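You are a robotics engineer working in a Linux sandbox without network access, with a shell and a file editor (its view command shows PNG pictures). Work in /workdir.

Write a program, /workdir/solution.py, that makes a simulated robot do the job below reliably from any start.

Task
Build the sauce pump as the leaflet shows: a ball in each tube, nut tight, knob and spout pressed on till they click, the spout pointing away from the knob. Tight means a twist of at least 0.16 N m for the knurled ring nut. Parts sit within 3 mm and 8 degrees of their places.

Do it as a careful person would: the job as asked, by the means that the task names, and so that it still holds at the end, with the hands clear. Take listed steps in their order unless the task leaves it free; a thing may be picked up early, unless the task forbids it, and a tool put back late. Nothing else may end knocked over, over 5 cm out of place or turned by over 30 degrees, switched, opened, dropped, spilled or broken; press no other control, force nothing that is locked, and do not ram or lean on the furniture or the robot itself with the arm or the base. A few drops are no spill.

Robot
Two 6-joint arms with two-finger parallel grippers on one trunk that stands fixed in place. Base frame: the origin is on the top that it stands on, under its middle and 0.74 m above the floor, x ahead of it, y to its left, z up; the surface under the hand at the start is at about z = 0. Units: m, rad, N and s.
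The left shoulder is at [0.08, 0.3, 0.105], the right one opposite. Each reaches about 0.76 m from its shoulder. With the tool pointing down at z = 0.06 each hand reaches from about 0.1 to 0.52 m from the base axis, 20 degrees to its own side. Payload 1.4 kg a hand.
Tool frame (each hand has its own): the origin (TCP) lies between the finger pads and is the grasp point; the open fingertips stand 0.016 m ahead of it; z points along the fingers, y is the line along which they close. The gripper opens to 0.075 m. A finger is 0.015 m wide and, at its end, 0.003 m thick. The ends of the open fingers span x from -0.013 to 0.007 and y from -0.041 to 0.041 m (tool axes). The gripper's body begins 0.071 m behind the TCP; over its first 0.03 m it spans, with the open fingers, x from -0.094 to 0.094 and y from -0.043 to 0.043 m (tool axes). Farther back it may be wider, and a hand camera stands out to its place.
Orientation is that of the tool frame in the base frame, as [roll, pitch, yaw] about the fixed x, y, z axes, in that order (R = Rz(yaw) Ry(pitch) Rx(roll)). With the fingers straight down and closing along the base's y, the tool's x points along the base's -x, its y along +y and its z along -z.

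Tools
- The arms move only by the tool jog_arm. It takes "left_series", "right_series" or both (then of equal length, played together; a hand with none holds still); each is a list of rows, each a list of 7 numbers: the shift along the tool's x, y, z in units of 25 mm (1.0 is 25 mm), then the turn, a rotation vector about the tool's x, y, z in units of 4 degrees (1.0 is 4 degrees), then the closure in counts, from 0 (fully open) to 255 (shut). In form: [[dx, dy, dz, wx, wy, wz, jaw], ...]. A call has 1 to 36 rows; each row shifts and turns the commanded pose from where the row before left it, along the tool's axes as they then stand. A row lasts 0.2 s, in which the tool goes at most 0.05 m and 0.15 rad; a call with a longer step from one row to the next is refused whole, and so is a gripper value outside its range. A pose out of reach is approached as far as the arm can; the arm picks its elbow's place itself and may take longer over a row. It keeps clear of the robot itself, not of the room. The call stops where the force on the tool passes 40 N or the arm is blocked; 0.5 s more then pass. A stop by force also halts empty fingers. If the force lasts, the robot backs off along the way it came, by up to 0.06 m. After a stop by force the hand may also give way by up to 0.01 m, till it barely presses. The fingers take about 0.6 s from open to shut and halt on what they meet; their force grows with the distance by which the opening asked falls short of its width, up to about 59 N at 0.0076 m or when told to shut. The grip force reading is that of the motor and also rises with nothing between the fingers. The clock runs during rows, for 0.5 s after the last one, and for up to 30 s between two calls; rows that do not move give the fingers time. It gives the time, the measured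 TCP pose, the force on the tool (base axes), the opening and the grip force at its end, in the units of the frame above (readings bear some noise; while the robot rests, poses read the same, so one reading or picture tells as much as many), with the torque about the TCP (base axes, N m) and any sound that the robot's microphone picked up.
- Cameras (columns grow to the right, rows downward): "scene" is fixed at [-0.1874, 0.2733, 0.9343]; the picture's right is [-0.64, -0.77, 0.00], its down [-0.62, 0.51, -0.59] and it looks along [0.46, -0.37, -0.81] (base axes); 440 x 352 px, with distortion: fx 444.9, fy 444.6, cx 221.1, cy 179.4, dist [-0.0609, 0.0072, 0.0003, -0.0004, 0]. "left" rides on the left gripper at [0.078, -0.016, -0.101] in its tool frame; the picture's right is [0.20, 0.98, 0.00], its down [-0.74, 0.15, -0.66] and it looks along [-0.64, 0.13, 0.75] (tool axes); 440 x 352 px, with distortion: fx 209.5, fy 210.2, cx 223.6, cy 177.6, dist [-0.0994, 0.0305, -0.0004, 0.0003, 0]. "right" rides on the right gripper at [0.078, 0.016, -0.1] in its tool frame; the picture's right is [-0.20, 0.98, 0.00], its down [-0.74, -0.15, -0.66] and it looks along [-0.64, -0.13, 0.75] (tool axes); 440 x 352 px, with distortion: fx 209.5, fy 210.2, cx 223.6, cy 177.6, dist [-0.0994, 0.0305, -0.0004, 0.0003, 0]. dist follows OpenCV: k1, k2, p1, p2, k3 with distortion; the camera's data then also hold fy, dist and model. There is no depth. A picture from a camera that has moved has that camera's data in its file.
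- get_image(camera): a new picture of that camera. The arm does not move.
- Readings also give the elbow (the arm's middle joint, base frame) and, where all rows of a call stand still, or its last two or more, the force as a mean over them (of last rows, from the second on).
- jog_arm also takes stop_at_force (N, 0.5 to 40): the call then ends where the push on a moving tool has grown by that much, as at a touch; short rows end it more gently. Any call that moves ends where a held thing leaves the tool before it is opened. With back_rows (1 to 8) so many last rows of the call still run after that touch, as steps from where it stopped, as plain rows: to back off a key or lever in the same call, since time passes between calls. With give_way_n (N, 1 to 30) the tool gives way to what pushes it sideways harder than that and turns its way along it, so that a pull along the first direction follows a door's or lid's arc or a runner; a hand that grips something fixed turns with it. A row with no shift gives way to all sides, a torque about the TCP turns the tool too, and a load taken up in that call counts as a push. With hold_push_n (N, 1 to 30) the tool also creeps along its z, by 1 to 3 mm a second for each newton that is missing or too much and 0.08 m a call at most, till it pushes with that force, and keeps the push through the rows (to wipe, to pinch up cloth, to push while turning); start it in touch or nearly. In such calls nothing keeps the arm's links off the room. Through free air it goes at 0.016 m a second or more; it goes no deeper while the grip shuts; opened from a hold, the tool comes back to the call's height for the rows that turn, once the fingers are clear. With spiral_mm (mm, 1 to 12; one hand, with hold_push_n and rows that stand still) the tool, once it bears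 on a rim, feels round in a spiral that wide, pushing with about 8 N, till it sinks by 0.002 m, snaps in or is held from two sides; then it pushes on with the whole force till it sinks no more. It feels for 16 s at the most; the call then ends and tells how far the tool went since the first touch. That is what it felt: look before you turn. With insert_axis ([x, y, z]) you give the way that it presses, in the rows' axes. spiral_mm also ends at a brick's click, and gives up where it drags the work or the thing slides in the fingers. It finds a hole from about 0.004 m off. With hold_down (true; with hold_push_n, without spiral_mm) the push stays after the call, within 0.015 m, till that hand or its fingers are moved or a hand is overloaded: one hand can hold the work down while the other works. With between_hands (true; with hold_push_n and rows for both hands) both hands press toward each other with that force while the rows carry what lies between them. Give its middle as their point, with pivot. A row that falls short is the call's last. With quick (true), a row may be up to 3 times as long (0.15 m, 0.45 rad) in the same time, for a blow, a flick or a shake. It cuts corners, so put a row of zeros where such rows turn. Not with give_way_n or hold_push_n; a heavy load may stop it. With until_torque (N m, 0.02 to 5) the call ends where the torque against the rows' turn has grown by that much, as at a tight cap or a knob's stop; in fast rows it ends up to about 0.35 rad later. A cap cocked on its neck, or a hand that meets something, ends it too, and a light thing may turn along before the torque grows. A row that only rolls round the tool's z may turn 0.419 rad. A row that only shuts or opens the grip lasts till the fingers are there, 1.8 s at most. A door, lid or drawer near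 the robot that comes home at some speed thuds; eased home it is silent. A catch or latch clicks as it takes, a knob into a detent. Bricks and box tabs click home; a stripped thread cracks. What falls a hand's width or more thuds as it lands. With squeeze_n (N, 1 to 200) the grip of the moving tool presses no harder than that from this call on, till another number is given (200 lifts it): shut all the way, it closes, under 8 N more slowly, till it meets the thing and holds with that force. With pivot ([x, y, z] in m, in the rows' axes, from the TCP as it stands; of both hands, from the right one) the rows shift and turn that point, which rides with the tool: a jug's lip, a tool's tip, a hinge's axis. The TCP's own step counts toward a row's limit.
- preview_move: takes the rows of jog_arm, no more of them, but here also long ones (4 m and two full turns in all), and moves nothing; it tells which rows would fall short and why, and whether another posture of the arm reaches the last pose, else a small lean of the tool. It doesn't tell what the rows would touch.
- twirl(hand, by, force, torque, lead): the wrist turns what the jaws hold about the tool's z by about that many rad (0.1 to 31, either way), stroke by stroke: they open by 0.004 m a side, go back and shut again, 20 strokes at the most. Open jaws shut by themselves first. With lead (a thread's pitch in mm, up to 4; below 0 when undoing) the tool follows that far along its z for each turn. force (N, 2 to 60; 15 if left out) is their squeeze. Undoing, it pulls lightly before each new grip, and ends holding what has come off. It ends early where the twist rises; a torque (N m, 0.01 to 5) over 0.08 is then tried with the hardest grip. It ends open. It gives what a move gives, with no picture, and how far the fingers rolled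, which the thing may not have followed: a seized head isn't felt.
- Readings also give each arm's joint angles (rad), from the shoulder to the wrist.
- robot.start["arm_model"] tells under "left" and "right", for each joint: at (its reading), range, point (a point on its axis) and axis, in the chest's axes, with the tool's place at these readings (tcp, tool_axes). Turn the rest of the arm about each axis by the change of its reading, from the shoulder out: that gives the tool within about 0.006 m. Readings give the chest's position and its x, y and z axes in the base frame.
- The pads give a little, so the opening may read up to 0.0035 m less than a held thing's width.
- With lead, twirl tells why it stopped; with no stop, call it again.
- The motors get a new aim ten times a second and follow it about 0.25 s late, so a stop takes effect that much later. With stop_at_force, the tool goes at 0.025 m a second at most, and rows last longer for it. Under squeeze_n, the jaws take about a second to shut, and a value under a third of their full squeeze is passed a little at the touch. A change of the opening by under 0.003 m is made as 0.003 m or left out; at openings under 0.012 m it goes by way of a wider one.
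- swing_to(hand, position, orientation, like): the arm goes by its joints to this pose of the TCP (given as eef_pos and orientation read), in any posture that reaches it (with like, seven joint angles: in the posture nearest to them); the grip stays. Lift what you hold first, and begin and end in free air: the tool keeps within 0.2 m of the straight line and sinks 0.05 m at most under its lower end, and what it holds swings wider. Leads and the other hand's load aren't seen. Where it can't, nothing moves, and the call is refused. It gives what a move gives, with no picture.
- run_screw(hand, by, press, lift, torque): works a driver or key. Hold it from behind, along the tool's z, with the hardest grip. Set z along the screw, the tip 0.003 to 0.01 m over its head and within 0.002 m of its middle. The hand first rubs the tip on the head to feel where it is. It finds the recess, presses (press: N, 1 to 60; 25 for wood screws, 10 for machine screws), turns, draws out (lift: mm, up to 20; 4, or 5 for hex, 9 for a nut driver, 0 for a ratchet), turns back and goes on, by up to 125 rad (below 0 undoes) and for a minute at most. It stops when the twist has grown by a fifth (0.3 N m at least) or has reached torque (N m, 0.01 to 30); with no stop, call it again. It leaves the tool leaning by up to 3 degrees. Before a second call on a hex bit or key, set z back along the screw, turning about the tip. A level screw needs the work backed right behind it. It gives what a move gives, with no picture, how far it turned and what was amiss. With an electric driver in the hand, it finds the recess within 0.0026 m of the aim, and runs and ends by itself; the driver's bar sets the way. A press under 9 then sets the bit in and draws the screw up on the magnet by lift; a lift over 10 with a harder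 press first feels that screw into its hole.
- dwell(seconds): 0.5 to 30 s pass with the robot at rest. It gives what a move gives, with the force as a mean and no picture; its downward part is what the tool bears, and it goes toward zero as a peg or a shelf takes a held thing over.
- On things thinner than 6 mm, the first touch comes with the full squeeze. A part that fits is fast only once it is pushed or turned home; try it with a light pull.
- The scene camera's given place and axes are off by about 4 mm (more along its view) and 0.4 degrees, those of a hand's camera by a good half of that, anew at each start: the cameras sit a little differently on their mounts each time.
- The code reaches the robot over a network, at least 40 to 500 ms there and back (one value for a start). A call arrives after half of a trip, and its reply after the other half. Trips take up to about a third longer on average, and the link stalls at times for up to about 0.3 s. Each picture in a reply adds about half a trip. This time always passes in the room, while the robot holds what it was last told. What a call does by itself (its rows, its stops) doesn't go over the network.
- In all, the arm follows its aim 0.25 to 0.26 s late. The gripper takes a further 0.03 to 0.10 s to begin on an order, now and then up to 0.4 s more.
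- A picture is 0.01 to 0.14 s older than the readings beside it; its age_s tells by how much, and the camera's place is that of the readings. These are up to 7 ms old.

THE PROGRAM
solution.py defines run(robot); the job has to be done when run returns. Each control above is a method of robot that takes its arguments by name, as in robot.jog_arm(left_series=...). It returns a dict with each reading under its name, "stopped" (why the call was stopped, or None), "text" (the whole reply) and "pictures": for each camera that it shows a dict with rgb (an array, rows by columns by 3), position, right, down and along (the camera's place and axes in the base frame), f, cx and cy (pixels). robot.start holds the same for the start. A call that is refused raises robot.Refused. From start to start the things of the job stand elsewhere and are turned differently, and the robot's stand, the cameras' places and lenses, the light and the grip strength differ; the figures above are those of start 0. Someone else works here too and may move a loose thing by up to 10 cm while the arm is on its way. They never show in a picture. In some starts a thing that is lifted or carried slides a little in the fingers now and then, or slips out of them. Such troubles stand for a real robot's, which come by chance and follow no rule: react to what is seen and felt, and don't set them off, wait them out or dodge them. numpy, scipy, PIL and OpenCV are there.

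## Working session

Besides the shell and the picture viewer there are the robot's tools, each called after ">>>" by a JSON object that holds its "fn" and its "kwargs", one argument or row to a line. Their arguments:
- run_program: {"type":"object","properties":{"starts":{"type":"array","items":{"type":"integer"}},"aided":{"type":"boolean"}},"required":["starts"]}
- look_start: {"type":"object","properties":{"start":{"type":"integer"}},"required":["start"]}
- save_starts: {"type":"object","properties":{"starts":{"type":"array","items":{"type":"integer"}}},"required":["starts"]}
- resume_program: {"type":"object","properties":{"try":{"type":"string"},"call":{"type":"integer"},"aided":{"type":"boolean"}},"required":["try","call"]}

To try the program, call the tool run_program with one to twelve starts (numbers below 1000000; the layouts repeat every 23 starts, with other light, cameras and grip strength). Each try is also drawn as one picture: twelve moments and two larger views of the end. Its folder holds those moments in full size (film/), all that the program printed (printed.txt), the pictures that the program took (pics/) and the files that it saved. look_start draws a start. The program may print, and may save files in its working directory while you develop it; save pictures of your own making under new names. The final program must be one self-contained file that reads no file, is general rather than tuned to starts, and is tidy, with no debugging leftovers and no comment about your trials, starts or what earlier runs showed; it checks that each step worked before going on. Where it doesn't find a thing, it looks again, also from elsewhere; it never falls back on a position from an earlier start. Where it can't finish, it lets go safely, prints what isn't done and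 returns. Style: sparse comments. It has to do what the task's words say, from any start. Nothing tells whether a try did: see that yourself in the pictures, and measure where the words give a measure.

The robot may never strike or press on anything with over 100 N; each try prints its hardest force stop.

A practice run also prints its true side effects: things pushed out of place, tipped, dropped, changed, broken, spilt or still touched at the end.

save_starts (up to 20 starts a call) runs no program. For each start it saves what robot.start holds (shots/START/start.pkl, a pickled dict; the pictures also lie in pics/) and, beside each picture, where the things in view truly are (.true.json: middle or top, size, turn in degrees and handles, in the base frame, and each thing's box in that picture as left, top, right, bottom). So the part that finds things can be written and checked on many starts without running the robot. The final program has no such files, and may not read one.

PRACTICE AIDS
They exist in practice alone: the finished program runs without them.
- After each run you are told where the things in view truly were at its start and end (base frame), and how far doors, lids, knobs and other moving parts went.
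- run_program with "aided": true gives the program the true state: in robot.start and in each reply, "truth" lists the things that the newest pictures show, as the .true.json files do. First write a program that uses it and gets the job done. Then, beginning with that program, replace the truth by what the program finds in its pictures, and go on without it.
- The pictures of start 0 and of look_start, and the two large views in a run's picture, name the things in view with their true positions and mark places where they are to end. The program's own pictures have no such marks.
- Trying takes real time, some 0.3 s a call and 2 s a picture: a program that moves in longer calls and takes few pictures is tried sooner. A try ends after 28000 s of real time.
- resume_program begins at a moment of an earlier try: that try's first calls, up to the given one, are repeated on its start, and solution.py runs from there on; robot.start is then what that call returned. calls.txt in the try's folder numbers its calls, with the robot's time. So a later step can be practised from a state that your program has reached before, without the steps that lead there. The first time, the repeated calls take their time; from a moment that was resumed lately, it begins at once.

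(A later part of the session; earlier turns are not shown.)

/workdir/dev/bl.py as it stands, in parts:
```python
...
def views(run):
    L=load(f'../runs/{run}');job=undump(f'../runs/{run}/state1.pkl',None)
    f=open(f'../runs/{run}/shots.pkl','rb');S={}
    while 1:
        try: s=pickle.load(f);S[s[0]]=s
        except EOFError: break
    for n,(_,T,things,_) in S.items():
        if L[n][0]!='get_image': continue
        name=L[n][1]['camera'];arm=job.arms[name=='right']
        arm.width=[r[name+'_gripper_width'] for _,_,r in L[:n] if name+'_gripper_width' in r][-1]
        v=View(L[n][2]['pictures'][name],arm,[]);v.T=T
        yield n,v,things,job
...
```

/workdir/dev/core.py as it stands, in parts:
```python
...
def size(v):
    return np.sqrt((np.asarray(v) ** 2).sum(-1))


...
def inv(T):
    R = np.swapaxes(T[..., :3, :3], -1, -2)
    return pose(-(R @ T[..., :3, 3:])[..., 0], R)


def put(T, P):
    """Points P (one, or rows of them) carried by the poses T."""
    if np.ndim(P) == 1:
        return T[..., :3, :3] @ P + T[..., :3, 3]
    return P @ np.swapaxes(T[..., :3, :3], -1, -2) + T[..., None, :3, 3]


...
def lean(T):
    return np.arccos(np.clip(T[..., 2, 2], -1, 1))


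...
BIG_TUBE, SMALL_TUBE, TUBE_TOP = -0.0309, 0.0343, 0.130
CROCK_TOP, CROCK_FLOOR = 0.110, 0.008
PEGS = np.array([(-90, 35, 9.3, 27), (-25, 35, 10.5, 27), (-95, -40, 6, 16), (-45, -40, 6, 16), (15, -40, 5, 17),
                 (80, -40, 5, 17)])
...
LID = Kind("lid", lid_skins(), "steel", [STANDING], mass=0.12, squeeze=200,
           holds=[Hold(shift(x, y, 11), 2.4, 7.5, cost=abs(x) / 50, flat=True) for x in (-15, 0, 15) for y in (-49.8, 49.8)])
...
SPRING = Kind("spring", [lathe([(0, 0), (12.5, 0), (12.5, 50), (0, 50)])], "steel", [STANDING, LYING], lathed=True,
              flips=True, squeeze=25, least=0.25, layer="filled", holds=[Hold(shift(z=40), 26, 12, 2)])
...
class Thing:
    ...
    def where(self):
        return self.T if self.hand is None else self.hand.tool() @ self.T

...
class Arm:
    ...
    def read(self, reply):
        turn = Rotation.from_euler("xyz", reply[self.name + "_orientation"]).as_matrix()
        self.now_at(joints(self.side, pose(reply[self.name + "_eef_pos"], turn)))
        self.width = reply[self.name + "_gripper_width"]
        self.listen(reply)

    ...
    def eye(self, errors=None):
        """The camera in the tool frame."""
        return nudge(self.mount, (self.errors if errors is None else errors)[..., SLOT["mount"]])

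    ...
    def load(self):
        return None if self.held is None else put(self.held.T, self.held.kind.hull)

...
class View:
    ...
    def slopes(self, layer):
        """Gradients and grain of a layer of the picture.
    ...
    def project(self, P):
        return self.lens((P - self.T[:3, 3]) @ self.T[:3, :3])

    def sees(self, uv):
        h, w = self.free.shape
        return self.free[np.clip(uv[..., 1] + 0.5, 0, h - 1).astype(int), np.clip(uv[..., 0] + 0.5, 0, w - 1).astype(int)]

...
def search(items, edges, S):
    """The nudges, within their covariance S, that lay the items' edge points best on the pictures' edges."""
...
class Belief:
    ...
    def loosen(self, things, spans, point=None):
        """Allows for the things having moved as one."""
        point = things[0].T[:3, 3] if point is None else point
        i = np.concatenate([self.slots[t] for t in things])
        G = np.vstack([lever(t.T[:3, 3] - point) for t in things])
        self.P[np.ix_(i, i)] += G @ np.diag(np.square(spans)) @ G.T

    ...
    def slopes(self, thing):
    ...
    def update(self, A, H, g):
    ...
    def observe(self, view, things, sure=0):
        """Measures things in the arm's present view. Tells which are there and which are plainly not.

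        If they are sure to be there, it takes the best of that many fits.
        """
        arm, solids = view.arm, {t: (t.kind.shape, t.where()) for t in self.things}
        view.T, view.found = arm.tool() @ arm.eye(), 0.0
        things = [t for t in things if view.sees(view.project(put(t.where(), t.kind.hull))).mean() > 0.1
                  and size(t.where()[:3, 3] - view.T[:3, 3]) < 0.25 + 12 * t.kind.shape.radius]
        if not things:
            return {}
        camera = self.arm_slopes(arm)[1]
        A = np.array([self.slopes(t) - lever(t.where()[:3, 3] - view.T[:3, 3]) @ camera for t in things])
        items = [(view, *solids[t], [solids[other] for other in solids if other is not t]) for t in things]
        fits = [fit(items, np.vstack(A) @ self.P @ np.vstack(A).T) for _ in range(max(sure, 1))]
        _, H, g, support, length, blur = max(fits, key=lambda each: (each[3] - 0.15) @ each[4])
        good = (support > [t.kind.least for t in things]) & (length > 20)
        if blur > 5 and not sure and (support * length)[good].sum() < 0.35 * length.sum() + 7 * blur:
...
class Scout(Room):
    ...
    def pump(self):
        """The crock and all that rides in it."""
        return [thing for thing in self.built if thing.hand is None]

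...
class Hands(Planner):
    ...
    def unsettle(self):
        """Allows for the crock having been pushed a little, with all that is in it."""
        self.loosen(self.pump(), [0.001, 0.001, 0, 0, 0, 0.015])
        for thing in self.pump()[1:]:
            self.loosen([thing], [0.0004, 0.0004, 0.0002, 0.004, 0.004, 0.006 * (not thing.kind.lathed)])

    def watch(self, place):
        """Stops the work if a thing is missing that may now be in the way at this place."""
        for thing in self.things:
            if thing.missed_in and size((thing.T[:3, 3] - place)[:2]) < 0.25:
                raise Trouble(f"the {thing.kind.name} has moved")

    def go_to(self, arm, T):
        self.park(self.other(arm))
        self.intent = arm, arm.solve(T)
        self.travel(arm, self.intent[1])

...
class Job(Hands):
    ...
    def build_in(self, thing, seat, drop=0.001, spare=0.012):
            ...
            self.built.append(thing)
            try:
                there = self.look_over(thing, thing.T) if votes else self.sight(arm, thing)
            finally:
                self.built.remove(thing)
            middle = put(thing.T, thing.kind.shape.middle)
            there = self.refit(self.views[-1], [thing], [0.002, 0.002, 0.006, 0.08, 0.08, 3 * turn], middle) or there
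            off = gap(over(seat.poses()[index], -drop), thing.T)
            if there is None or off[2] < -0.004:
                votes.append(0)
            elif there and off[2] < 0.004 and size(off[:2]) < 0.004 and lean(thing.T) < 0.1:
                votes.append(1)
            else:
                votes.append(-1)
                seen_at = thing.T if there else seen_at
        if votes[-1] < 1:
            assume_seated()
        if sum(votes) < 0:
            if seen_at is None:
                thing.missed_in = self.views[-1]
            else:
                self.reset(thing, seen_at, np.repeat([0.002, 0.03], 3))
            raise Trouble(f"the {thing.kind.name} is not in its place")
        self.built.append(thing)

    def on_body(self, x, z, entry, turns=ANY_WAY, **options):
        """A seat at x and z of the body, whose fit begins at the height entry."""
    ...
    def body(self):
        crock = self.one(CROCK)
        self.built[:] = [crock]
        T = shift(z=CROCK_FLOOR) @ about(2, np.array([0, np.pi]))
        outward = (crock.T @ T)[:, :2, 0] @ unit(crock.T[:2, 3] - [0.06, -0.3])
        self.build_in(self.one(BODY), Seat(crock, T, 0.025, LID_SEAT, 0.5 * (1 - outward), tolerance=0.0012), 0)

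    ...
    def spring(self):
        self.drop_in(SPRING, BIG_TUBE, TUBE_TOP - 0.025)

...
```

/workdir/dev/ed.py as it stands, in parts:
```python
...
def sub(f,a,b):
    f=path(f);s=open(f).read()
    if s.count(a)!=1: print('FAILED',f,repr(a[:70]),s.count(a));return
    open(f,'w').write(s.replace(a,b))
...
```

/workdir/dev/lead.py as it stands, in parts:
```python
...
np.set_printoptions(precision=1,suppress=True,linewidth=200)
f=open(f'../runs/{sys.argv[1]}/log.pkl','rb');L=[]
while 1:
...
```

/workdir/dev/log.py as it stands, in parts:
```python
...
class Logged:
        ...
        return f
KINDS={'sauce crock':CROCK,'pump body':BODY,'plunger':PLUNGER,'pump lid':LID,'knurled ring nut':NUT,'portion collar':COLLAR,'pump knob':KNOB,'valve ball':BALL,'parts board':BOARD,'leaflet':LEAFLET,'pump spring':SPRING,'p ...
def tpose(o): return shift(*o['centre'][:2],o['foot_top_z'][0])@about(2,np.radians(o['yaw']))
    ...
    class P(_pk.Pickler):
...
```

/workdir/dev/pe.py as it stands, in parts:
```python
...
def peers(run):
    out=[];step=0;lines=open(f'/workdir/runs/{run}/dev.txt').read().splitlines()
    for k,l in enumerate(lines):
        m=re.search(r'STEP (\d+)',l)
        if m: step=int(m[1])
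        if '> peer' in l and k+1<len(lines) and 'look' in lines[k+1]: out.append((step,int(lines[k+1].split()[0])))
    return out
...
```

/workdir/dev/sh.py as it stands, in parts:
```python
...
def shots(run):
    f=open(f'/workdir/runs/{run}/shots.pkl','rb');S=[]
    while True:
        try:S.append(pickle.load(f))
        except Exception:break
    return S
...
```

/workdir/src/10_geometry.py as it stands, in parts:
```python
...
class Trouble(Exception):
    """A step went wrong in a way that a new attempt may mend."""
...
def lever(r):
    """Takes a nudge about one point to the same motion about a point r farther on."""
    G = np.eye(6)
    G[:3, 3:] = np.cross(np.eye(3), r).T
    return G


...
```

```bash
cd /workdir; cat dev/tr.py; cat dev/py; dev/py - <<'E'
import pickle,re,glob,numpy as np
from core import *
def stream(p):
    with open(p,'rb') as f:
        while True:
            try: yield pickle.load(f)
            except Exception: return
for r in sorted(glob.glob('/workdir/runs/02[0145]_*')):
    L=open(r+'/dev.txt').read().splitlines()
    held=[int(l.split()[0]) for l in L if re.search(r'look \w+ spring.*held',l)]
    if not held: continue
    pre=[int(l.split()[0]) for l in L if re.search(r'look \w+ spring',l) and int(l.split()[0])<held[0]][-1]
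    held=[h for h in held if h<held[0]+12][:3]
    S={s[0]:s for s in stream(r+'/shots.pkl')}
    tr={}
    for i,(n,a,rep) in enumerate(stream(r+'/log.pkl')):
        if i in held+[pre]: tr[i]=[o for o in rep.get('truth',[]) if o['name']=='pump spring']
        if i>held[-1]: break
    def est(n): return [T for k,T in S[n][2] if k=='spring'][0]
    fro=inv(S[pre][1])@est(pre);out=[]
    for n in [pre]+held:
        if not tr[n]: out.append('-');continue
        c=np.array(tr[n][0]['centre']);m=SPRING.shape.middle
        out.append(f"{((put(est(n),m)-c)*1000).round(0)}{((put(S[n][1]@fro,m)-c)*1000).round(0) if n!=pre else ''}t{tr[n][0]['tilt']}")
    print(r[-11:],*out)
E
```

```text
"""tr.py run n0 n1 names: truth per call when it changes"""
from sh import *
import sys
L=load('/workdir/runs/'+sys.argv[1]);n0,n1=int(sys.argv[2]),int(sys.argv[3]);names=sys.argv[4].split(',');last=None
for n,(f,a,r) in enumerate(L):
    if n0<=n<=n1 and r and r.get('truth'):
        s=' | '.join(f"{KINDS[o['name']].name[:5]} {o['centre'][0]*1000:.0f},{o['centre'][1]*1000:.0f},{o['foot_top_z'][0]*1000:.0f} y{o['yaw']:.0f} t{o['tilt']:.0f}" for o in r['truth'] if o['name'] in KINDS and KINDS[o['name']].name in names)
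        if s!=last: print(n,f[:3],s)
        last=s
#!/bin/bash
cd /workdir/dev; OMP_NUM_THREADS=1 OPENBLAS_NUM_THREADS=1 PYTHONPATH=/workdir/dev:$PYTHONPATH exec python "$@"
/020_start1 [-2.  2. -0.]t0 [-2.  2. -0.][-2.  1. -1.]t0 [-4. -1. -0.][-3. -1. -1.]t1 [-3. -1. -1.][-2. -1. -2.]t1
/020_start3 [ 2. -2.  0.]t0 [1. 0. 0.][2. 0. 0.]t1 [ 0. -0. -2.][ 1.  0. -2.]t2 [ 1. -0. -2.][ 2. -0. -2.]t1
/020_start5 [-6. -5.  1.]t0 [-7. -5.  2.][-7. -6.  2.]t0 [-7. -6.  3.][-6. -7.  2.]t1 [-8. -7.  3.][-7. -7.  2.]t1
021_start10 [-1.  0.  1.]t0 [-1.  0.  1.][-0.  0.  1.]t0 [-1.  1. -0.][-1.  0.  1.]t0 [-2.  0.  0.][-1. -0.  1.]t0
021_start11 [-1. -2.  1.]t0 [-0. -2.  1.][-1. -3.  1.]t0 [-1.  1. -0.][-1.  0. -0.]t1 [-5. -3.  1.][-1. -1.  0.]t1
/021_start4 [-1.  1.  1.]t0 [-1.  1.  0.][-2.  1.  1.]t0 [-1. -0. -0.][-1. -0.  0.]t0 [-1.  0. -0.][-1.  1.  0.]t1
/021_start6 [-0. -2.  0.]t0 [-0. -2.  0.][-0. -2. -0.]t1 [ 1.  1. -1.][ 1.  1. -1.]t1 [  1.   0. -13.][ 1.  1. -1.]t1
/021_start7 [2. 0. 1.]t0 [ 3. -0.  0.][ 3. -0.  1.]t1 [5. 2. 3.][4. 2. 3.]t1 [3. 2. 2.][3. 2. 2.]t2
/021_start8 [-1.  0.  1.]t0 [-2.  0.  1.][-2.  1.  0.]t1 [-1. -0.  1.][-1.  0.  0.]t1 [-1. -0.  1.][-1.  0.  0.]t0
/021_start9 [0. 2. 1.]t0 [1. 1. 1.][1. 1. 2.]t0 [-0.  2. -2.][-0.  1. -1.]t1 [ 0.  1. -2.][ 1.  1. -1.]t0
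024_start11 [-3.  1.  1.]t0 [-2.  1.  1.][-2.  2.  1.]t1 [-6. -4. -4.][-2. -0.  1.]t1 [-1.  0. -0.][-2. -1.  1.]t11
024_start12 [ 0. -1.  1.]t0 [-2. -1.  3.][-1.  1.  1.]t0 [-8. -6.  7.][-1.  2.  0.]t4 [-14. -12.   8.][-1.  2. -0.]t6
/024_start3 [-1. -1.  2.]t0 [-1. -1.  3.][-2. -0.  3.]t1 [-0. -0.  1.][-1. -1.  1.]t1 [-3. -2.  3.][-0. -1.  1.]t2
/024_start4 [-2.  1.  2.]t0 [-2.  1.  2.][-2.  1.  2.]t0 [-2.  1.  1.][-2.  0.  2.]t0 [-2.  0.  1.][-2.  0.  2.]t1
/024_start5 [-4. -3.  1.]t0 [-4. -8.  5.][-2. -3.  2.]t0 [-8. -4.  3.][-4. -6.  0.]t3 [-14.  -3.   6.][-5. -7. -0.]t1
/024_start6 [-2. -3.  0.]t0 [-1. -3. -0.][-1. -3. -0.]t1 [ 2. -1.  1.][ 1. -1.  2.]t1 [ 1. -0.  2.][ 1. -0.  2.]t1
/024_start8 [-1.  1.  1.]t0 [-2.  1.  1.][-1.  2.  1.]t0 [-0. -0.  0.][-0.  0.  0.]t0 [-6. -2.  3.][-0.  1. -0.]t1
/024_start9 [ 4. -1.  1.]t0 [ 5. -0.  0.][ 4. -1.  0.]t0 [-2. -6. -4.][ 4. -2. -2.]t0 [ 6.  1. -3.][ 5. -1. -2.]t10
/025_start0 [-2. -1.  2.]t90 [-2. -1.  3.][-2. -1.  3.]t90 [ 4. -4.  3.][ 4. -1.  2.]t4 [ 4. -7.  3.][ 3. -0.  1.]t7
/025_start1 [-2.  2.  1.]t0 [-4.  3.  4.][-3.  2.  0.]t0 [-2. -4.  4.][-1. -4.  0.]t7 [-3. -7.  4.][-1. -5.  0.]t6
025_start10 [-2.  3.  1.]t0 [-1.  2.  2.][-1.  3.  1.]t0 [ 0. -0.  2.][1. 1. 1.]t1 [ 0. -1.  2.][1. 0. 2.]t1
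025_start13 [-4. -6.  1.]t0 [-5. -5.  1.][-4. -5.  1.]t0 [-4. -4.  1.][-1. -7. -0.]t2 [-4. -4. -1.][-1. -7. -1.]t6
025_start14 [ 0. -3.  0.]t0 [ 2. -3. -2.][ 0. -4.  0.]t0 [-0. -5. -1.][-0. -7.  1.]t5 [ 0. -5. -1.][ 0. -7.  1.]t5
025_start15 [-3.  1.  1.]t0 [-4.  1.  2.][-3.  2.  2.]t0 [-2.  0.  2.][-2.  1.  1.]t1 [-1.  0.  1.][-2.  1.  1.]t1
025_start16 [-0. -0.  1.]t0 [-1.  5.  4.][2. 1. 1.]t0 [-1. -6.  3.][ 1. -1.  1.]t4 [ -4. -11.   5.][ 0. -0.  1.]t5
025_start17 [-2. -4.  1.]t0 [-1. -1.  1.][-3. -3.  2.]t0 [-1. -0.  1.][-3. -1.  2.]t6 [-1. -0.  1.][-4. -1.  2.]t6
025_start27 [-2. -0.  1.]t0 [-2.  1.  2.][-2.  1.  2.]t0 [-2.  0.  1.][-1.  0.  1.]t2 [-8. -2.  3.][-1.  1.  1.]t0
/025_start7 [-1. -2.  2.]t0 [-1. -0.  1.][-0. -1.  1.]t1 [2. 1. 0.][ 2.  1. -0.]t1 [ 1.  2. -0.][ 2.  2. -0.]t0
```

```bash
cd /workdir; dev/py - <<'E'
import pickle,re,glob,numpy as np
from core import *
def stream(p):
    with open(p,'rb') as f:
        while True:
            try: yield pickle.load(f)
            except Exception: return
N={'ball':'valve ball','collar':'portion collar','knob':'pump knob','nut':'knurled ring nut','lid':'pump lid','body':'pump body','plunger':'plunger','spout':'pump spout'}
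for r in sorted(glob.glob('/workdir/runs/02[45]_*')):
    L=open(r+'/dev.txt').read().splitlines();ev=[]
    for a,b in zip(L,L[1:]):
        m=re.search(r'REFIT (\w+) (\S+) (.*)',b)
        if m and 'held' in a and m[1] in N: ev.append((int(b.split()[0]),m[1],m[2],re.sub(r'\s+',' ',m[3])))
    S={}
    for s in stream(r+'/shots.pkl'): S.setdefault(s[0],[]).append(s)
    want={e[0] for e in ev};tr={}
    for i,(n,a,rep) in enumerate(stream(r+'/log.pkl')):
        if i in want: tr[i]=rep.get('truth',[])
    for n,k,sh,d in ev:
        K=globals()[k.upper()];o=[o for o in tr[n] if o['name']==N[k]]
        if not o: continue
        o=max(o,key=lambda o:o['centre'][2]);c=np.array(o['centre'])
        def e(s):
            T=min((T for kk,T in s[2] if kk==k),key=lambda T:size(T[:3,3]-c));P=put(T,K.points);return f"{(((P.min(0)+P.max(0))/2-c)*1000).round(0)}l{np.degrees(lean(T)):.0f}"
        first=[s for s in S[n]];
        print(r[-11:],n,k,sh,d,'err',e(S[n][max(0,len(S[n])-3)]),'>',e(S[n][-1]),'t',o['tilt'])
E
```

```text
024_start11 305 lid 0.47>0.60 [ 1. 0. -0.7 -0.1 -0.2 -0.1] err [-1.  0. -1.]l1 > [-1.  0. -1.]l1 t 1
024_start12 613 spout 0.39>0.57 [-0.7 0. -6.1 0.1 -5.3 0.1] err [-5.  7.  2.]l100 > [-6.  7.  6.]l105 t 106
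/024_start3 538 collar 0.52>0.68 [-0.3 0. 0.3 -0.2 1.6 0.3] err [1. 1. 0.]l0 > [2. 1. 0.]l2 t 1
/024_start4 201 lid 0.48>0.60 [-0. 0.1 0.2 -0.2 -0.3 -0. ] err [1. 2. 1.]l0 > [1. 2. 1.]l0 t 0
/024_start4 446 collar 0.15>0.51 [ 1.7 -0. -1.6 0.2 10.1 -0.4] err [ 0.  2. -0.]l0 > [-1.  1.  0.]l10 t 8
/024_start4 480 collar 0.36>0.55 [-0.4 0.1 0.6 -0.1 2.6 0. ] err [ 0.  1. -1.]l0 > [ 1.  2. -2.]l3 t 2
/024_start4 483 collar 0.51>0.60 [ 0.3 -0.1 -0.5 0.4 1.7 -0.7] err [ 1.  2. -1.]l1 > [ 1.  2. -1.]l2 t 2
/024_start5 665 collar 0.30>0.45 [ 3.3 -0.1 -0.9 0.6 2.3 1.3] err [-6. -5.  2.]l4 > [-6. -5.  2.]l4 t 20
/024_start5 831 spout 0.18>0.43 [ 3.2 -0.1 -2.6 10.4 -10.1 -5.6] err [-3. -3.  5.]l94 > [-5. -4.  7.]l104 t 104
/024_start5 842 spout 0.40>0.53 [ 0.1 0. -0.6 -0.4 -0.7 0.2] err [-6.  1.  6.]l106 > [-6.  1.  6.]l107 t 107
/024_start6 85 body 0.38>0.55 [ 3.3 -0.3 2.4 0.1 0.9 -0.1] err [ 2. -1.  4.]l1 > [1. 0. 0.]l1 t 2
/024_start6 547 collar 0.28>0.76 [ 2.1 -0. 0.9 0.3 -1.9 -0.3] err [2. 1. 4.]l1 > [ 2. -0.  2.]l2 t 3
/024_start6 715 spout 0.28>0.58 [ 3.7 -2.8 -9.7 -5.6 5.6 -3.8] err [-4.  1. -3.]l106 > [-6.  4.  1.]l113 t 114
/024_start8 335 nut 0.13>0.71 [-0.7 0.1 2.9 -0.1 -1.3 0.1] err [ 2.  2. -1.]l2 > [ 2.  2. -1.]l2 t 2
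/024_start8 563 collar 0.21>0.51 [ 0.2 0. -0.3 -0.2 6.1 0.2] err [ 1.  1. -1.]l0 > [ 1.  1. -1.]l6 t 4
/024_start8 661 spout 0.35>0.61 [-0.4 -0. -0.1 1.5 -1.1 -0.7] err [ 0.  1. -1.]l1 > [-1.  1. -1.]l2 t 1
/024_start9 585 collar 0.65>0.74 [ 1.8 -0. -2. -0.1 0.7 0. ] err [ 3. -3. -1.]l1 > [ 3. -3. -1.]l1 t 0
/025_start0 833 collar 0.27>0.76 [ 0.1 0. -0.6 -0.3 4.6 0.5] err [3. 3. 1.]l0 > [3. 3. 1.]l5 t 4
025_start10 504 collar 0.53>0.64 [ 1.1 0.2 1.6 -0.9 10.5 -1.3] err [-1.  2. -0.]l1 > [-0.  2. -1.]l10 t 9
025_start14 501 collar 0.35>0.62 [-0.7 0.1 0.7 -0.2 2.4 0.3] err [-0. -4. -0.]l1 > [ 1. -4. -1.]l3 t 1
025_start14 527 collar 0.56>0.65 [-1.5 0. 2.2 -0.2 0.1 0.3] err [ 2. -3. -1.]l1 > [ 2. -3. -1.]l1 t 1
025_start15 548 collar 0.41>0.56 [ 2.9 -0.1 -3. -0.1 1.8 -0.1] err [ 2. -3. -1.]l1 > [-0.  1.  1.]l1 t 0
025_start17 231 lid 0.14>0.64 [ 0.6 0.2 9.3 -0.8 -9.1 0.1] err [-3.  2. 11.]l1 > [-4.  0. -0.]l8 t 7
025_start17 276 lid 0.31>0.55 [ 0.3 -0.2 2.3 1. -1.5 -0.3] err [ 1.  2. -0.]l3 > [ 1.  2. -0.]l3 t 3
/025_start7 292 lid 0.37>0.49 [-0.4 0.1 0.5 -0. 0.1 -0. ] err [ 1.  2. -0.]l1 > [ 1.  3. -1.]l1 t 1
```

```bash
cd /workdir; for r in 15 17 27; do echo == $r; grep -n -B12 "TROUBLE the \(collar\|knob\) is not in its place" runs/025_start$r/dev.txt | sed -E 's/ +/ /g' | cut -d' ' -f2,5- | cut -c1-170 | head -30; done
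```

```text
== 15
613 height right seat 15 = 0.013
614 height right seat 15 = 0.005
614 sink right seat 15 0 0.006 = True
614 > release right 0.036
615 set_jaw 0.036 = None w 36.0
617 look right collar = None leaf+96 croc+36 lid+52 body+43 nut+53 coll+39 spou+34 P46
617 > look_over collar T[ 159.8 -108.8 160.8]l1y-88
619 look right collar = True leaf+95 boar+60 croc+36 lid+77 body+47 plun+33 nut+55 coll+35 spou+34 coll+56/5.0mm P61
619 look_over collar T[ 159.8 -108.8 160.8]l1y-88 = True
619 > look_over collar T[ 160.1 -108.9 160.8]l1y-88
621 look right collar = None leaf+90 boar+69 croc+39 lid+59 body+44 plun+31 nut+52 coll+51 spou+37 P50
621 REFIT collar 0.17>0.74 [-1.7 3.8 -1.4 1.2 -3.2 0. ]
621 TROUBLE the collar is not in its place
--
693 sink right seat 8 0.003 0.003 = True
693 > sink right seat 8 0 0.006
693 height right seat 8 = 0.005
694 height right seat 8 = 0.001
694 sink right seat 8 0 0.006 = True
694 > release right 0.052
695 set_jaw 0.052 = None w 52.9
697 look right knob = True leaf+96 lid+50 body+53 nut+56 coll+39 coll+39 spou+36 knob+62/5.2mm P52
697 > look_over knob T[ 160.3 -111.7 196.4]l1y168
700 look left knob = True leaf+91 boar+69 lid+43 nut+44 coll-12 coll-12 spou+33 knob+42/5.2mm P35
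700 look_over knob T[ 160.3 -111.7 196.4]l1y168 = True
700 REFIT knob 0.42>0.72 [-0.2 0.4 2. -3.9 -0.7 0. ]
700 TROUBLE the knob is not in its place
== 17
540 height right seat 4 = 0.018
541 height right seat 4 = 0.005
542 height right seat 4 = 0.001
542 sink right seat 4 0 0.006 = True
542 > release right 0.036
543 set_jaw 0.036 = None w 35.8
545 look right collar = True leaf+96 boar+71 croc+53 knob+60 lid+54 body+48 plun+49 nut+60 coll+54 spou+36 coll+37/3.9mm P53
545 REFIT collar 0.37>0.48 [-0.3 0.5 -0.2 -1.4 -0.3 -0. ]
545 > look_over collar T[ 281.3 -116. 159.2]l1y118
547 look right collar = True leaf+96 croc+71 lid+74 body+46 plun+49 nut+60 coll+53 coll+56/4.4mm P65
547 look_over collar T[ 281.3 -116. 159.2]l1y118 = True
547 REFIT collar 0.56>0.69 [-0.2 0.1 0.3 -1.4 -1.5 0. ]
547 TROUBLE the collar is not in its place
--
590 > sink right seat 22 0 0.006
590 height right seat 22 = 0.003
591 height right seat 22 = 0.001
591 sink right seat 22 0 0.006 = True
591 > release right 0.052
592 set_jaw 0.052 = None w 52.4
594 look right knob = True leaf+94 boar+71 croc+45 lid+55 body+30 nut+62 coll+42 coll+42 spou+41 knob+51/4.6mm P54
594 REFIT knob 0.51>0.65 [-1.6 -0.8 1.4 -0.6 0.1 0. ]
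594 > look_over knob T[ 282.6 -117.1 193.8]l1y28
596 look right knob = True leaf+96 croc+86 lid+65 nut+69 coll+47 coll+47 knob+37/4.4mm P59
596 look_over knob T[ 282.6 -117.1 193.8]l1y28 = True
596 REFIT knob 0.37>0.67 [-2.3 -1.9 5.4 0.4 0.7 -0. ]
596 TROUBLE the knob is not in its place
--
614 sink right seat 21 0.003 0.003 = True
614 > sink right seat 21 0 0.006
== 27
543 > sink right seat 20 0 0.006
543 height right seat 20 = 0.003
544 height right seat 20 = 0.002
544 sink right seat 20 0 0.006 = True
544 > release right 0.052
545 set_jaw 0.052 = None w 52.7
547 look right knob = True leaf+92 boar+69 croc+72 lid+60 body+52 plun+40 nut+64 coll+45 coll+45 spou+48 knob+64/4.6mm P59
547 REFIT knob 0.64>0.75 [-1.8 -0.8 1.8 -0.2 0. 0. ]
547 > look_over knob T[ 335.8 -122. 193.5]l0y26
549 look right knob = True leaf+96 boar+75 croc+38 lid+63 body+58 nut+67 coll+32 coll+32 spou+43 knob+49/2.3mm P56
549 look_over knob T[ 335.8 -122. 193.5]l0y26 = True
549 REFIT knob 0.49>0.60 [-2.6 -0.4 3.2 -0.9 0.1 -0. ]
549 TROUBLE the knob is not in its place
--
581 > sink right seat 20 0 0.006
581 height right seat 20 = 0.004
582 height right seat 20 = 0.002
582 sink right seat 20 0 0.006 = True
582 > release right 0.052
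583 set_jaw 0.052 = None w 52.2
585 look right knob = True leaf+90 croc+52 lid+60 body+44 nut+63 coll+56 coll+56 knob+63/3.9mm P59
585 REFIT knob 0.63>0.76 [-1.4 -1.4 1.5 -0.3 0. 0. ]
585 > look_over knob T[ 336.4 -121.9 193.2]l0y26
587 look right knob = True leaf+95 boar+77 croc+40 lid+66 body+62 nut+71 coll+43 coll+43 spou+44 knob+43/1.8mm P59
587 look_over knob T[ 336.4 -121.9 193.2]l0y26 = True
587 REFIT knob 0.43>0.57 [-3.2 -1.1 4.5 -1.2 -0.1 0. ]
587 TROUBLE the knob is not in its place
--
620 > sink right seat 19 0 0.006
620 height right seat 19 = 0.005
```

```bash
cd /workdir; dev/py tr.py 025_start27 500 640 body,plunger,knob,collar,nut | cut -c1-200 | head -24;  dev/py tr.py 025_start17 500 600 body,plunger,knob,collar,nut | cut -c1-200 | head -24; dev/py - <<'E'
import pickle,numpy as np
from core import *
def stream(p):
    with open(p,'rb') as f:
        while True:
            try: yield pickle.load(f)
            except Exception: return
for r,ns in (('27',(536,541,547,549)),('17',(536,545,547,594))):
    S={}
    for s in stream('/workdir/runs/025_start'+r+'/shots.pkl'): S.setdefault(s[0],[]).append(s)
    for n in ns:
        n=max(k for k in S if k<=n)
        print(r,n,*[f"{k[:4]}{(T[:3,3]*1000).round(1)}l{np.degrees(lean(T)):.1f}".replace('  ',' ') for k,T in S[n][-1][2] if k in('body','plunger','nut','collar','knob')], (put([T for k,T in S[n][-1][2] if k=='body'][0],np.array([BIG_TUBE,0,.13]))*1000).round(1))
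E
```

```text
500 jog body 338,-92,8 y85 t0 | plung 335,-123,90 y-58 t0 | colla 337,-124,219 y10 t1 | colla 336,-123,146 y-39 t0 | nut 335,-123,122 y27 t0 | knob 494,-201,0 y-84 t0
502 jog body 338,-92,8 y85 t0 | plung 335,-123,90 y-58 t0 | colla 334,-123,208 y11 t0 | colla 335,-123,146 y-38 t0 | nut 335,-123,122 y27 t0 | knob 494,-201,0 y-84 t0
503 jog body 338,-92,8 y85 t0 | plung 335,-123,90 y-58 t0 | colla 336,-121,207 y11 t0 | colla 335,-123,146 y-38 t0 | nut 335,-123,122 y27 t0 | knob 494,-201,0 y-84 t0
504 jog body 338,-92,8 y85 t0 | plung 335,-123,90 y-58 t0 | colla 335,-123,209 y11 t0 | colla 335,-123,146 y-38 t0 | nut 335,-123,122 y27 t0 | knob 494,-201,0 y-84 t0
505 jog body 338,-92,8 y85 t0 | plung 335,-123,90 y-58 t0 | colla 336,-125,210 y11 t0 | colla 335,-123,146 y-38 t0 | nut 335,-123,122 y27 t0 | knob 494,-201,0 y-84 t0
507 jog body 338,-92,8 y85 t0 | plung 335,-123,90 y-58 t0 | colla 335,-124,208 y11 t0 | colla 335,-123,146 y-38 t0 | nut 335,-123,122 y27 t0 | knob 494,-201,0 y-84 t0
508 jog body 338,-92,8 y85 t0 | plung 335,-123,90 y-58 t0 | colla 335,-122,212 y11 t0 | colla 335,-123,146 y-38 t0 | nut 335,-123,122 y27 t0 | knob 494,-201,0 y-84 t0
509 jog body 338,-92,8 y85 t0 | plung 335,-123,90 y-58 t0 | colla 335,-123,210 y11 t0 | colla 335,-123,146 y-38 t0 | nut 335,-123,122 y27 t0 | knob 494,-201,0 y-84 t0
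510 jog body 338,-92,8 y85 t0 | plung 335,-123,90 y-58 t0 | colla 334,-123,207 y11 t0 | colla 335,-123,146 y-38 t0 | nut 335,-123,122 y27 t0 | knob 494,-201,0 y-84 t0
512 jog body 338,-92,8 y85 t0 | plung 335,-123,90 y-58 t0 | colla 335,-123,210 y11 t0 | colla 335,-123,146 y-38 t0 | nut 335,-123,122 y27 t0 | knob 494,-201,0 y-84 t0
514 jog body 338,-92,8 y85 t0 | plung 336,-123,90 y-58 t0 | colla 337,-122,198 y11 t0 | colla 335,-123,146 y-38 t0 | nut 335,-123,122 y27 t0 | knob 494,-201,0 y-84 t0
515 jog body 338,-92,8 y85 t0 | plung 336,-123,90 y-58 t0 | colla 336,-123,183 y11 t1 | colla 335,-123,146 y-38 t0 | nut 335,-123,122 y27 t0 | knob 494,-201,0 y-84 t0
516 jog body 338,-92,8 y85 t0 | plung 336,-124,90 y-58 t0 | colla 336,-124,167 y11 t1 | colla 336,-123,146 y-38 t0 | nut 335,-123,122 y27 t0 | knob 494,-201,0 y-84 t0
517 jog body 338,-92,8 y85 t0 | plung 336,-123,90 y-58 t1 | colla 337,-123,162 y11 t1 | colla 336,-123,146 y-38 t0 | nut 335,-123,122 y27 t0 | knob 494,-201,0 y-84 t0
518 jog body 338,-92,8 y85 t0 | plung 335,-123,90 y-58 t0 | colla 335,-124,159 y13 t0 | colla 336,-123,146 y-38 t0 | nut 335,-123,122 y27 t0 | knob 494,-201,0 y-84 t0
530 jog body 338,-92,8 y85 t0 | plung 335,-123,90 y-58 t0 | colla 335,-124,159 y13 t0 | colla 336,-123,146 y-38 t0 | nut 335,-123,122 y27 t0 | knob 494,-202,0 y-85 t0
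531 jog body 338,-92,8 y85 t0 | plung 335,-123,90 y-58 t0 | colla 335,-124,159 y13 t0 | colla 336,-123,146 y-38 t0 | nut 335,-123,122 y27 t0 | knob 494,-202,26 y-85 t1
533 jog body 338,-92,8 y85 t0 | plung 335,-123,90 y-58 t0 | colla 335,-124,159 y13 t0 | colla 336,-123,146 y-38 t0 | nut 335,-123,122 y27 t0 | knob 340,-121,216 y-70 t0
535 jog body 338,-92,8 y85 t0 | plung 335,-123,90 y-58 t0 | colla 336,-123,159 y12 t0 | colla 336,-123,146 y-38 t0 | nut 335,-123,122 y27 t0 | knob 339,-121,207 y-70 t1
536 jog body 338,-92,8 y85 t0 | plung 335,-123,90 y-58 t0 | colla 336,-124,159 y13 t0 | colla 336,-123,146 y-37 t0 | nut 335,-123,122 y27 t0 | knob 338,-120,205 y-70 t1
537 jog body 338,-92,8 y85 t0 | plung 335,-123,90 y-58 t0 | colla 335,-124,159 y12 t0 | colla 335,-123,146 y-38 t0 | nut 335,-123,122 y27 t0 | knob 338,-122,207 y-69 t1
538 jog body 338,-92,8 y85 t0 | plung 335,-123,90 y-58 t0 | colla 335,-123,159 y11 t0 | colla 336,-123,146 y-38 t0 | nut 335,-123,122 y27 t0 | knob 338,-123,207 y-69 t1
540 jog body 338,-92,8 y85 t0 | plung 336,-123,90 y-58 t0 | colla 336,-123,159 y9 t0 | colla 336,-123,146 y-38 t0 | nut 335,-123,122 y27 t0 | knob 341,-122,205 y-69 t0
541 jog body 338,-92,8 y85 t0 | plung 335,-124,90 y-58 t1 | colla 335,-124,159 y9 t0 | colla 335,-123,146 y-39 t0 | nut 335,-123,122 y27 t0 | knob 335,-125,200 y-70 t3
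500 jog body 296,-88,8 y55 t0 | plung 278,-114,90 y-90 t0 | colla 319,-358,10 y-153 t0 | colla 281,-116,217 y131 t1 | nut 278,-114,122 y84 t0 | knob 534,-249,0 y-57 t0
502 jog body 296,-88,8 y55 t0 | plung 278,-114,90 y-90 t0 | colla 319,-358,10 y-153 t0 | colla 281,-115,208 y131 t1 | nut 278,-114,122 y84 t0 | knob 534,-249,0 y-57 t0
503 jog body 296,-88,8 y55 t0 | plung 278,-114,90 y-90 t0 | colla 319,-358,10 y-153 t0 | colla 279,-115,209 y132 t1 | nut 278,-114,122 y84 t0 | knob 534,-249,0 y-57 t0
505 jog body 296,-88,8 y55 t0 | plung 278,-114,90 y-90 t0 | colla 319,-358,10 y-153 t0 | colla 279,-113,208 y132 t1 | nut 278,-114,122 y84 t0 | knob 534,-249,0 y-57 t0
506 jog body 296,-88,8 y55 t0 | plung 278,-114,90 y-90 t0 | colla 319,-358,10 y-153 t0 | colla 277,-115,208 y132 t1 | nut 278,-114,122 y84 t0 | knob 534,-249,0 y-57 t0
507 jog body 296,-88,8 y55 t0 | plung 278,-114,90 y-90 t0 | colla 319,-358,10 y-153 t0 | colla 280,-114,209 y132 t1 | nut 278,-114,122 y84 t0 | knob 534,-249,0 y-57 t0
509 jog body 296,-88,8 y55 t0 | plung 278,-114,90 y-90 t0 | colla 319,-358,10 y-153 t0 | colla 280,-113,210 y132 t1 | nut 278,-114,122 y84 t0 | knob 534,-249,0 y-57 t0
510 jog body 296,-88,8 y55 t0 | plung 278,-114,90 y-90 t0 | colla 319,-358,10 y-153 t0 | colla 280,-114,209 y132 t1 | nut 278,-114,122 y84 t0 | knob 534,-249,0 y-57 t0
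511 jog body 296,-88,8 y55 t0 | plung 278,-114,90 y-90 t0 | colla 319,-358,10 y-153 t0 | colla 278,-114,208 y132 t1 | nut 278,-114,122 y84 t0 | knob 534,-249,0 y-57 t0
512 jog body 296,-88,8 y55 t0 | plung 278,-114,90 y-90 t0 | colla 319,-358,10 y-153 t0 | colla 279,-115,209 y132 t1 | nut 278,-114,122 y84 t0 | knob 534,-249,0 y-57 t0
514 jog body 296,-88,8 y55 t0 | plung 278,-114,90 y-90 t0 | colla 319,-358,10 y-153 t0 | colla 278,-115,199 y132 t1 | nut 278,-114,122 y84 t0 | knob 534,-249,0 y-57 t0
515 jog body 296,-88,8 y55 t0 | plung 278,-114,90 y-90 t0 | colla 319,-358,10 y-153 t0 | colla 279,-115,184 y132 t1 | nut 278,-114,122 y84 t0 | knob 534,-249,0 y-57 t0
516 jog body 296,-88,8 y55 t0 | plung 279,-114,90 y-91 t1 | colla 319,-358,10 y-153 t0 | colla 280,-116,170 y132 t1 | nut 278,-114,122 y84 t0 | knob 534,-249,0 y-57 t0
517 jog body 296,-88,8 y55 t0 | plung 279,-114,90 y-91 t1 | colla 319,-358,10 y-153 t0 | colla 279,-115,156 y132 t1 | nut 278,-114,122 y84 t0 | knob 534,-249,0 y-57 t0
518 jog body 296,-88,8 y55 t0 | plung 279,-114,90 y-91 t1 | colla 319,-358,10 y-153 t0 | colla 279,-115,150 y132 t1 | nut 278,-114,122 y84 t0 | knob 534,-249,0 y-57 t0
519 jog body 296,-88,8 y55 t0 | plung 278,-113,90 y-91 t0 | colla 319,-358,10 y-153 t0 | colla 278,-113,146 y133 t0 | nut 278,-114,122 y84 t0 | knob 534,-249,0 y-57 t0
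528 jog body 296,-88,8 y55 t0 | plung 278,-113,90 y-91 t0 | colla 319,-357,10 y-155 t0 | colla 278,-113,146 y133 t0 | nut 278,-114,122 y84 t0 | knob 534,-249,0 y-57 t0
529 jog body 296,-88,8 y55 t0 | plung 278,-113,90 y-91 t0 | colla 320,-357,39 y-155 t0 | colla 278,-113,146 y133 t0 | nut 278,-114,122 y84 t0 | knob 534,-249,0 y-57 t0
531 jog body 296,-88,8 y55 t0 | plung 278,-113,90 y-91 t0 | colla 280,-117,216 y-88 t1 | colla 278,-113,146 y133 t0 | nut 278,-114,122 y84 t0 | knob 534,-249,0 y-57 t0
532 get body 296,-88,8 y55 t0 | plung 278,-113,90 y-91 t0 | colla 281,-116,215 y-88 t1 | colla 278,-113,146 y133 t0 | nut 278,-114,122 y84 t0 | knob 534,-249,0 y-57 t0
533 jog body 296,-88,8 y55 t0 | plung 278,-113,90 y-91 t0 | colla 281,-114,207 y-88 t1 | colla 278,-113,146 y133 t0 | nut 278,-114,122 y84 t0 | knob 534,-249,0 y-57 t0
534 jog body 296,-88,8 y55 t0 | plung 278,-113,90 y-91 t0 | colla 280,-113,207 y-88 t1 | colla 278,-113,146 y133 t0 | nut 278,-114,122 y84 t0 | knob 534,-249,0 y-57 t0
535 jog body 296,-88,8 y55 t0 | plung 278,-113,90 y-91 t0 | colla 279,-113,208 y-88 t1 | colla 278,-113,146 y133 t0 | nut 278,-114,122 y84 t0 | knob 534,-249,0 y-57 t0
537 jog body 296,-88,8 y55 t0 | plung 279,-113,90 y-91 t0 | colla 280,-114,200 y-88 t1 | colla 278,-113,146 y133 t0 | nut 278,-114,122 y84 t0 | knob 534,-249,0 y-57 t0
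27 534 knob[ 335.3 -120.8 217.9]l0.6 body[336.2 -91.8  7.3]l0.4 plun[ 333.5 -122.7  90. ]l0.3 nut[ 333.8 -121.9 121.1]l0.2 coll[ 334.8 -122.  144.7]l0.4 coll[ 334.4 -122.8 158. ]l0.5 [ 335.2 -122.1  137.5]
27 539 knob[ 333.4 -122.6 208.9]l0.9 body[336.2 -91.8  7.4]l0.4 plun[ 333.5 -122.7  90. ]l0.3 nut[ 333.8 -121.9 121.1]l0.2 coll[ 334.7 -122.  144.8]l0.4 coll[ 334.4 -122.8 158. ]l0.5 [ 335.1 -122.2  137.5]
27 547 knob[ 330. -123.1 196.7]l0.4 body[336.6 -91.5  7.4]l0.4 plun[ 333.8 -122.5  90. ]l0.3 nut[ 334.2 -121.8 121.1]l0.3 coll[ 334.9 -121.8 144.8]l0.4 coll[ 334.5 -122.4 158. ]l0.5 [ 335.5 -122.1  137.5]
27 549 knob[ 331.1 -122.1 196.7]l1.1 body[337. -91.6  7.4]l0.4 plun[ 334.1 -122.7  90. ]l0.3 nut[ 334.6 -122.  121.1]l0.3 coll[ 335. -122.1 144.9]l0.4 coll[ 334.8 -122.6 158. ]l0.6 [ 336.  -122.1  137.4]
17 536 knob[ 5.328e+02 -2.496e+02 -5.000e-01]l0.2 body[295.4 -87.8  8.2]l0.8 plun[ 278.5 -112.9  90.5]l0.5 nut[ 278.5 -112.8 121.9]l0.4 coll[ 278.9 -111.6 145.8]l0.6 coll[ 279. -112.  209.4]l0.9 [ 280.3 -115.1  138.2]
17 545 knob[ 5.331e+02 -2.498e+02 -5.000e-01]l0.2 body[295.7 -88.3  8.2]l0.9 plun[ 278.7 -113.4  90.4]l0.5 nut[ 278.9 -113.3 121.9]l0.4 coll[ 279.2 -112.2 145.8]l0.6 coll[ 277.9 -112.3 159.1]l1.0 [ 281.  -115.8  138.2]
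17 547 knob[ 533.4 -250.1  -0.6]l0.2 body[296.1 -88.6  8.1]l1.0 plun[ 278.9 -113.8  90.4]l0.4 nut[ 279.1 -113.7 121.9]l0.3 coll[ 279.1 -112.8 146.1]l0.6 coll[ 278.2 -113.5 160.1]l1.4 [ 281.6 -116.   138. ]
17 594 knob[ 277.2 -115.1 195.9]l0.5 body[297.2 -88.9  8. ]l0.8 plun[ 279.8 -114.2  90.2]l0.4 nut[ 279.9 -114.1 121.5]l0.3 coll[ 279.8 -113.7 146.1]l0.5 coll[ 279.3 -114.  158.7]l0.7 [ 282.1 -116.5  137.8]
```

```bash
cd /workdir; cat dev/ed.py; sed -n 1,118p src/10_geometry.py | grep -n "def \|^[A-Z]" ; dev/py - <<'E'
from ed import *
sub('60','''        things = [t for t in things if view.sees(view.project(put(t.where(), t.kind.hull))).mean() > 0.1
''','''        things = [t for t in things if view.sees(view.project(put(t.where(), t.kind.hull))).mean() > 0.1
                  and (t.kind is not SPRING or t.hand is None or arm.parked)  # what shows through the coils misleads
''')
sub('85','''            self.loosen([thing], [0.0004, 0.0004, 0.0002, 0.004, 0.004, 0.006 * (not thing.kind.lathed)])
''','''            self.loosen([thing], [0.0004, 0.0004, 0.0002, 0.004, 0.004, 0.006 * (not thing.kind.lathed)])
        for thing in self.pump()[2:]:
            for x in LID_HOLES if thing.kind is LID else [0]:
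                self.tie(thing, put(thing.T, np.array([x, 0, 0])), self.built[1])

    def tie(self, thing, P, body, play=0.0012):
        """Makes use of the point P of a thing being on the axis of one of the body's tubes."""
        x, _, z = put(inv(body.T), P)
        Q = put(body.T, np.array([BIG_TUBE if x < 0 else SMALL_TUBE, 0, z]))
        A = lever(P - thing.T[:3, 3]) @ self.slopes(thing) - lever(Q - body.T[:3, 3]) @ self.slopes(body)
        self.update(A[:2], np.eye(2) / play ** 2, (Q - P)[:2] / play ** 2)
''')
sub('30','''CROCK_TOP, CROCK_FLOOR = 0.110, 0.008
''','''CROCK_TOP, CROCK_FLOOR, LID_HOLES = 0.110, 0.008, (-0.030, 0.035)
''')
sub('90','''            if there is None or off[2] < -0.004:
                votes.append(0)
            elif there and off[2] < 0.004 and size(off[:2]) < 0.004 and lean(thing.T) < 0.1:''','''            if there is None or off[2] < -0.005:
                votes.append(0)
            elif there and off[2] < 0.006 and size(off[:2]) < 0.007 and lean(thing.T) < 0.1:''')
sub('90','''            raise Trouble(f"the {thing.kind.name} is not in its place")
        self.built.append(thing)
''','''            raise Trouble(f"the {thing.kind.name} is not in its place")
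        self.built.append(thing)
        self.unsettle()
''')
E
dev/lg.sh 025_start0 "STEP 0" 170 | grep -v "look \(left\|right\) None" | head -70
```

```text
import glob
def path(f): return glob.glob(f'/workdir/src/{f}_*.py')[0] if f.isdigit() else '/workdir/'+f
def sub(f,a,b):
    f=path(f);s=open(f).read()
    if s.count(a)!=1: print('FAILED',f,repr(a[:70]),s.count(a));return
    open(f,'w').write(s.replace(a,b))
def cut(f,a,b,new):
    f=path(f);s=open(f).read();assert s.count(a)==1,(f,a,s.count(a));i=s.index(a);j=s.index(b,i+1) if b else len(s);open(f,'w').write(s[:i]+new+s[j:])
3:The hand cameras fit the outlines of the parts. One Kalman filter holds the parts' places together with the
17:RANDOM = np.random.default_rng(0)
18:UP = np.array([0.0, 0.0, 1.0])
31:def size(v):
35:def unit(v):
39:def pose(p=(0, 0, 0), R=np.eye(3)):
46:def shift(x=0.0, y=0.0, z=0.0):
50:def about(axis, angle):
60:def inv(T):
65:def put(T, P):
72:def rotation(v):
76:def nudge(T, x):
81:def gap(A, B):
88:def lever(r):
95:def grid(*axes):
99:def all_round(n):
103:def globe(n):
108:def yaw(T):
112:def lean(T):
116:DIRECTIONS = globe(110)
0 ==== STEP 0 finding the parts
7 best_guess leaflet . = (0.155 0.472 T[532. 47.7 0.]l0y-57 0)
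7 best_guess leaflet . = (0.250 0.482 T[417.2 41.1 0.]l0y103 0)
7 best_guess leaflet . = (0.235 0.662 T[502.2 35.2 0.]l0y-63 0)
41 best_guess board . = (0.294 0.518 T[473. -407.1 0.]l0y96 0)
41 best_guess board . = (0.199 0.468 T[395.5 -349.3 0.]l0y-169 0)
41 best_guess board . = (0.267 0.533 T[462.1 -415.4 0.]l0y-84 0)
41 best_guess board . = (0.346 0.659 T[462.2 -419.5 0.]l0y-82 0)
41 best_guess board . = (0.338 0.479 T[462.9 -414.7 0.]l0y98 0)
41 best_guess board . = (0.273 0.704 T[479.6 -419. 0.]l0y-89 0)
41 best_guess board . = (0.351 0.675 T[453.1 -415.8 0.]l0y-82 0)
41 calibrate . 2497 10 18
41 best_guess crock . = (0.112 0.522 T[381.8 -96.4 -3.4]l0y104 0)
41 best_guess knob . = (0.055 0.184 T[98. 502.8 4.3]l32y-52 0.200)
41 best_guess lid . = (0.122 0.216 T[379.7 306. 0.1]l0y-2 0)
41 calibrate . 3146 13 18
41 calibrate . 3794 14 18
41 > locate crock None
41 best_guess crock . crock None = (0.538 0.604 T[359.6 -99.9 -0.9]l0y-75 0)
41 > locate knob None
41 best_guess knob . knob None = (0.477 0.598 T[526.4 -229.9 -0.1]l0y-4 0.000)
41 > locate lid None
41 best_guess lid . lid None = (0.512 0.489 T[408.8 305.7 1.4]l0y178 0)
41 > locate body None
41 best_guess body . body None = (0.482 0.692 T[179.9 54.6 -0.5]l0y159 0.000)
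41 > locate plunger None
41 best_guess plunger . plunger None = (0.474 0.562 T[364.3 116.4 -0.5]l0y62 0.000)
41 > locate nut None
41 best_guess nut . nut None = (0.512 0.494 T[281.9 207.9 -1.1]l0y126 0)
41 > locate collar None
41 best_guess collar . collar None = (0.578 0.776 T[226.3 -38.6 0.1]l0y-93 0.000)
41 > locate collar None
41 best_guess collar . collar None = (0.421 0.409 T[242.4 -234.5 5.8]l36y-20 0.150)
41 > locate spout None
41 best_guess spout . spout None = (0.345 0.456 T[348. -428.5 16.5]l92y115 0.150)
41 > locate spring None
41 best_guess spring . spring None = (0.539 0.360 T[360.8 -463.2 13.5]l87y-75 0.100)
41 > locate ball None
41 best_guess ball . ball None = (0.458 0.666 T[426.3 -325.1 10.3]l0y-30 0)
41 > locate ball None
41 best_guess ball . ball None = (0.077 0.533 T[369.3 -291.5 12.5]l0y-130 0)
41 > look_over ball T[369.3 -291.5 12.5]l0y-130
43 look left ball boar+71 croc+45 coll+30 spou+48 spri+38 P0
43 best_guess ball . ball None = (0.042 0.431 T[369.7 -291.5 11.5]l0y-131 0)
43 > look_over ball T[369.7 -291.5 11.5]l0y-131
45 look left ball boar+64 croc+61 knob+62 spou+44 spri+41 P0
45 best_guess ball . ball None = (0.120 0.342 T[207.4 67.3 0.4]l0y29 0)
45 > look_over ball T[207.4 67.3 0.4]l0y29
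47 look left ball leaf+93 boar+60 croc+59 lid+52 body+50 plun+65 nut+62 coll+30 coll+30 spou+50 P0
47 best_guess ball . ball None = (0.085 0.364 T[370. -291.4 10.7]l0y-129 0)
49 best_guess ball . ball None = (0.083 0.362 T[369.8 -291.4 11.]l0y89 0)
49 > look_over ball T[369.8 -291.4 11.]l0y89
52 look right ball leaf+96 boar+61 croc+48 knob+62 spou+36 spri+45 P0
52 best_guess ball . ball None = (0.099 0.376 T[369.6 -292.1 10.2]l0y6 0)
54 best_guess ball . ball None = (0.101 0.378 T[369.7 -292.1 10.]l0y4 0)
56 best_guess ball . ball None = (0.098 0.394 T[369.4 -292. 10.4]l0y109 0)
59 best_guess ball . ball None = (0.098 0.375 T[369.4 -292.1 10.5]l0y1 0)
61 best_guess ball . ball None = (0.095 0.392 T[369.3 -292. 10.6]l0y108 0)
64 best_guess ball . ball None = (0.096 0.393 T[369.3 -292. 10.5]l0y109 0)
66 best_guess ball . ball None = (0.099 0.396 T[369.5 -292. 10.2]l0y110 0)
69 !! locate the ball is not to be found
69 TROUBLE the ball is not to be found
78 best_guess leaflet . = (0.161 0.659 T[559.2 -2.9 0.]l0y-83 0)
78 best_guess leaflet . = (0.226 0.540 T[405.3 96.6 0.]l0y102 0)
78 best_guess leaflet . = (0.290 0.467 T[545.9 32. 0.]l0y-62 0)
110 best_guess board . = (0.312 0.522 T[473.8 -404.9 0.]l0y95 0)
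110 best_guess board . = (0.246 0.712 T[489.9 -177. 0.]l0y-82 0)
110 best_guess board . = (0.208 0.458 T[395. -348.5 0.]l0y-170 0)
110 best_guess board . = (0.398 0.756 T[450.5 -398.6 0.]l0y-79 0)
110 best_guess board . = (0.324 0.632 T[449.3 -386.5 0.]l0y-82 0)
```

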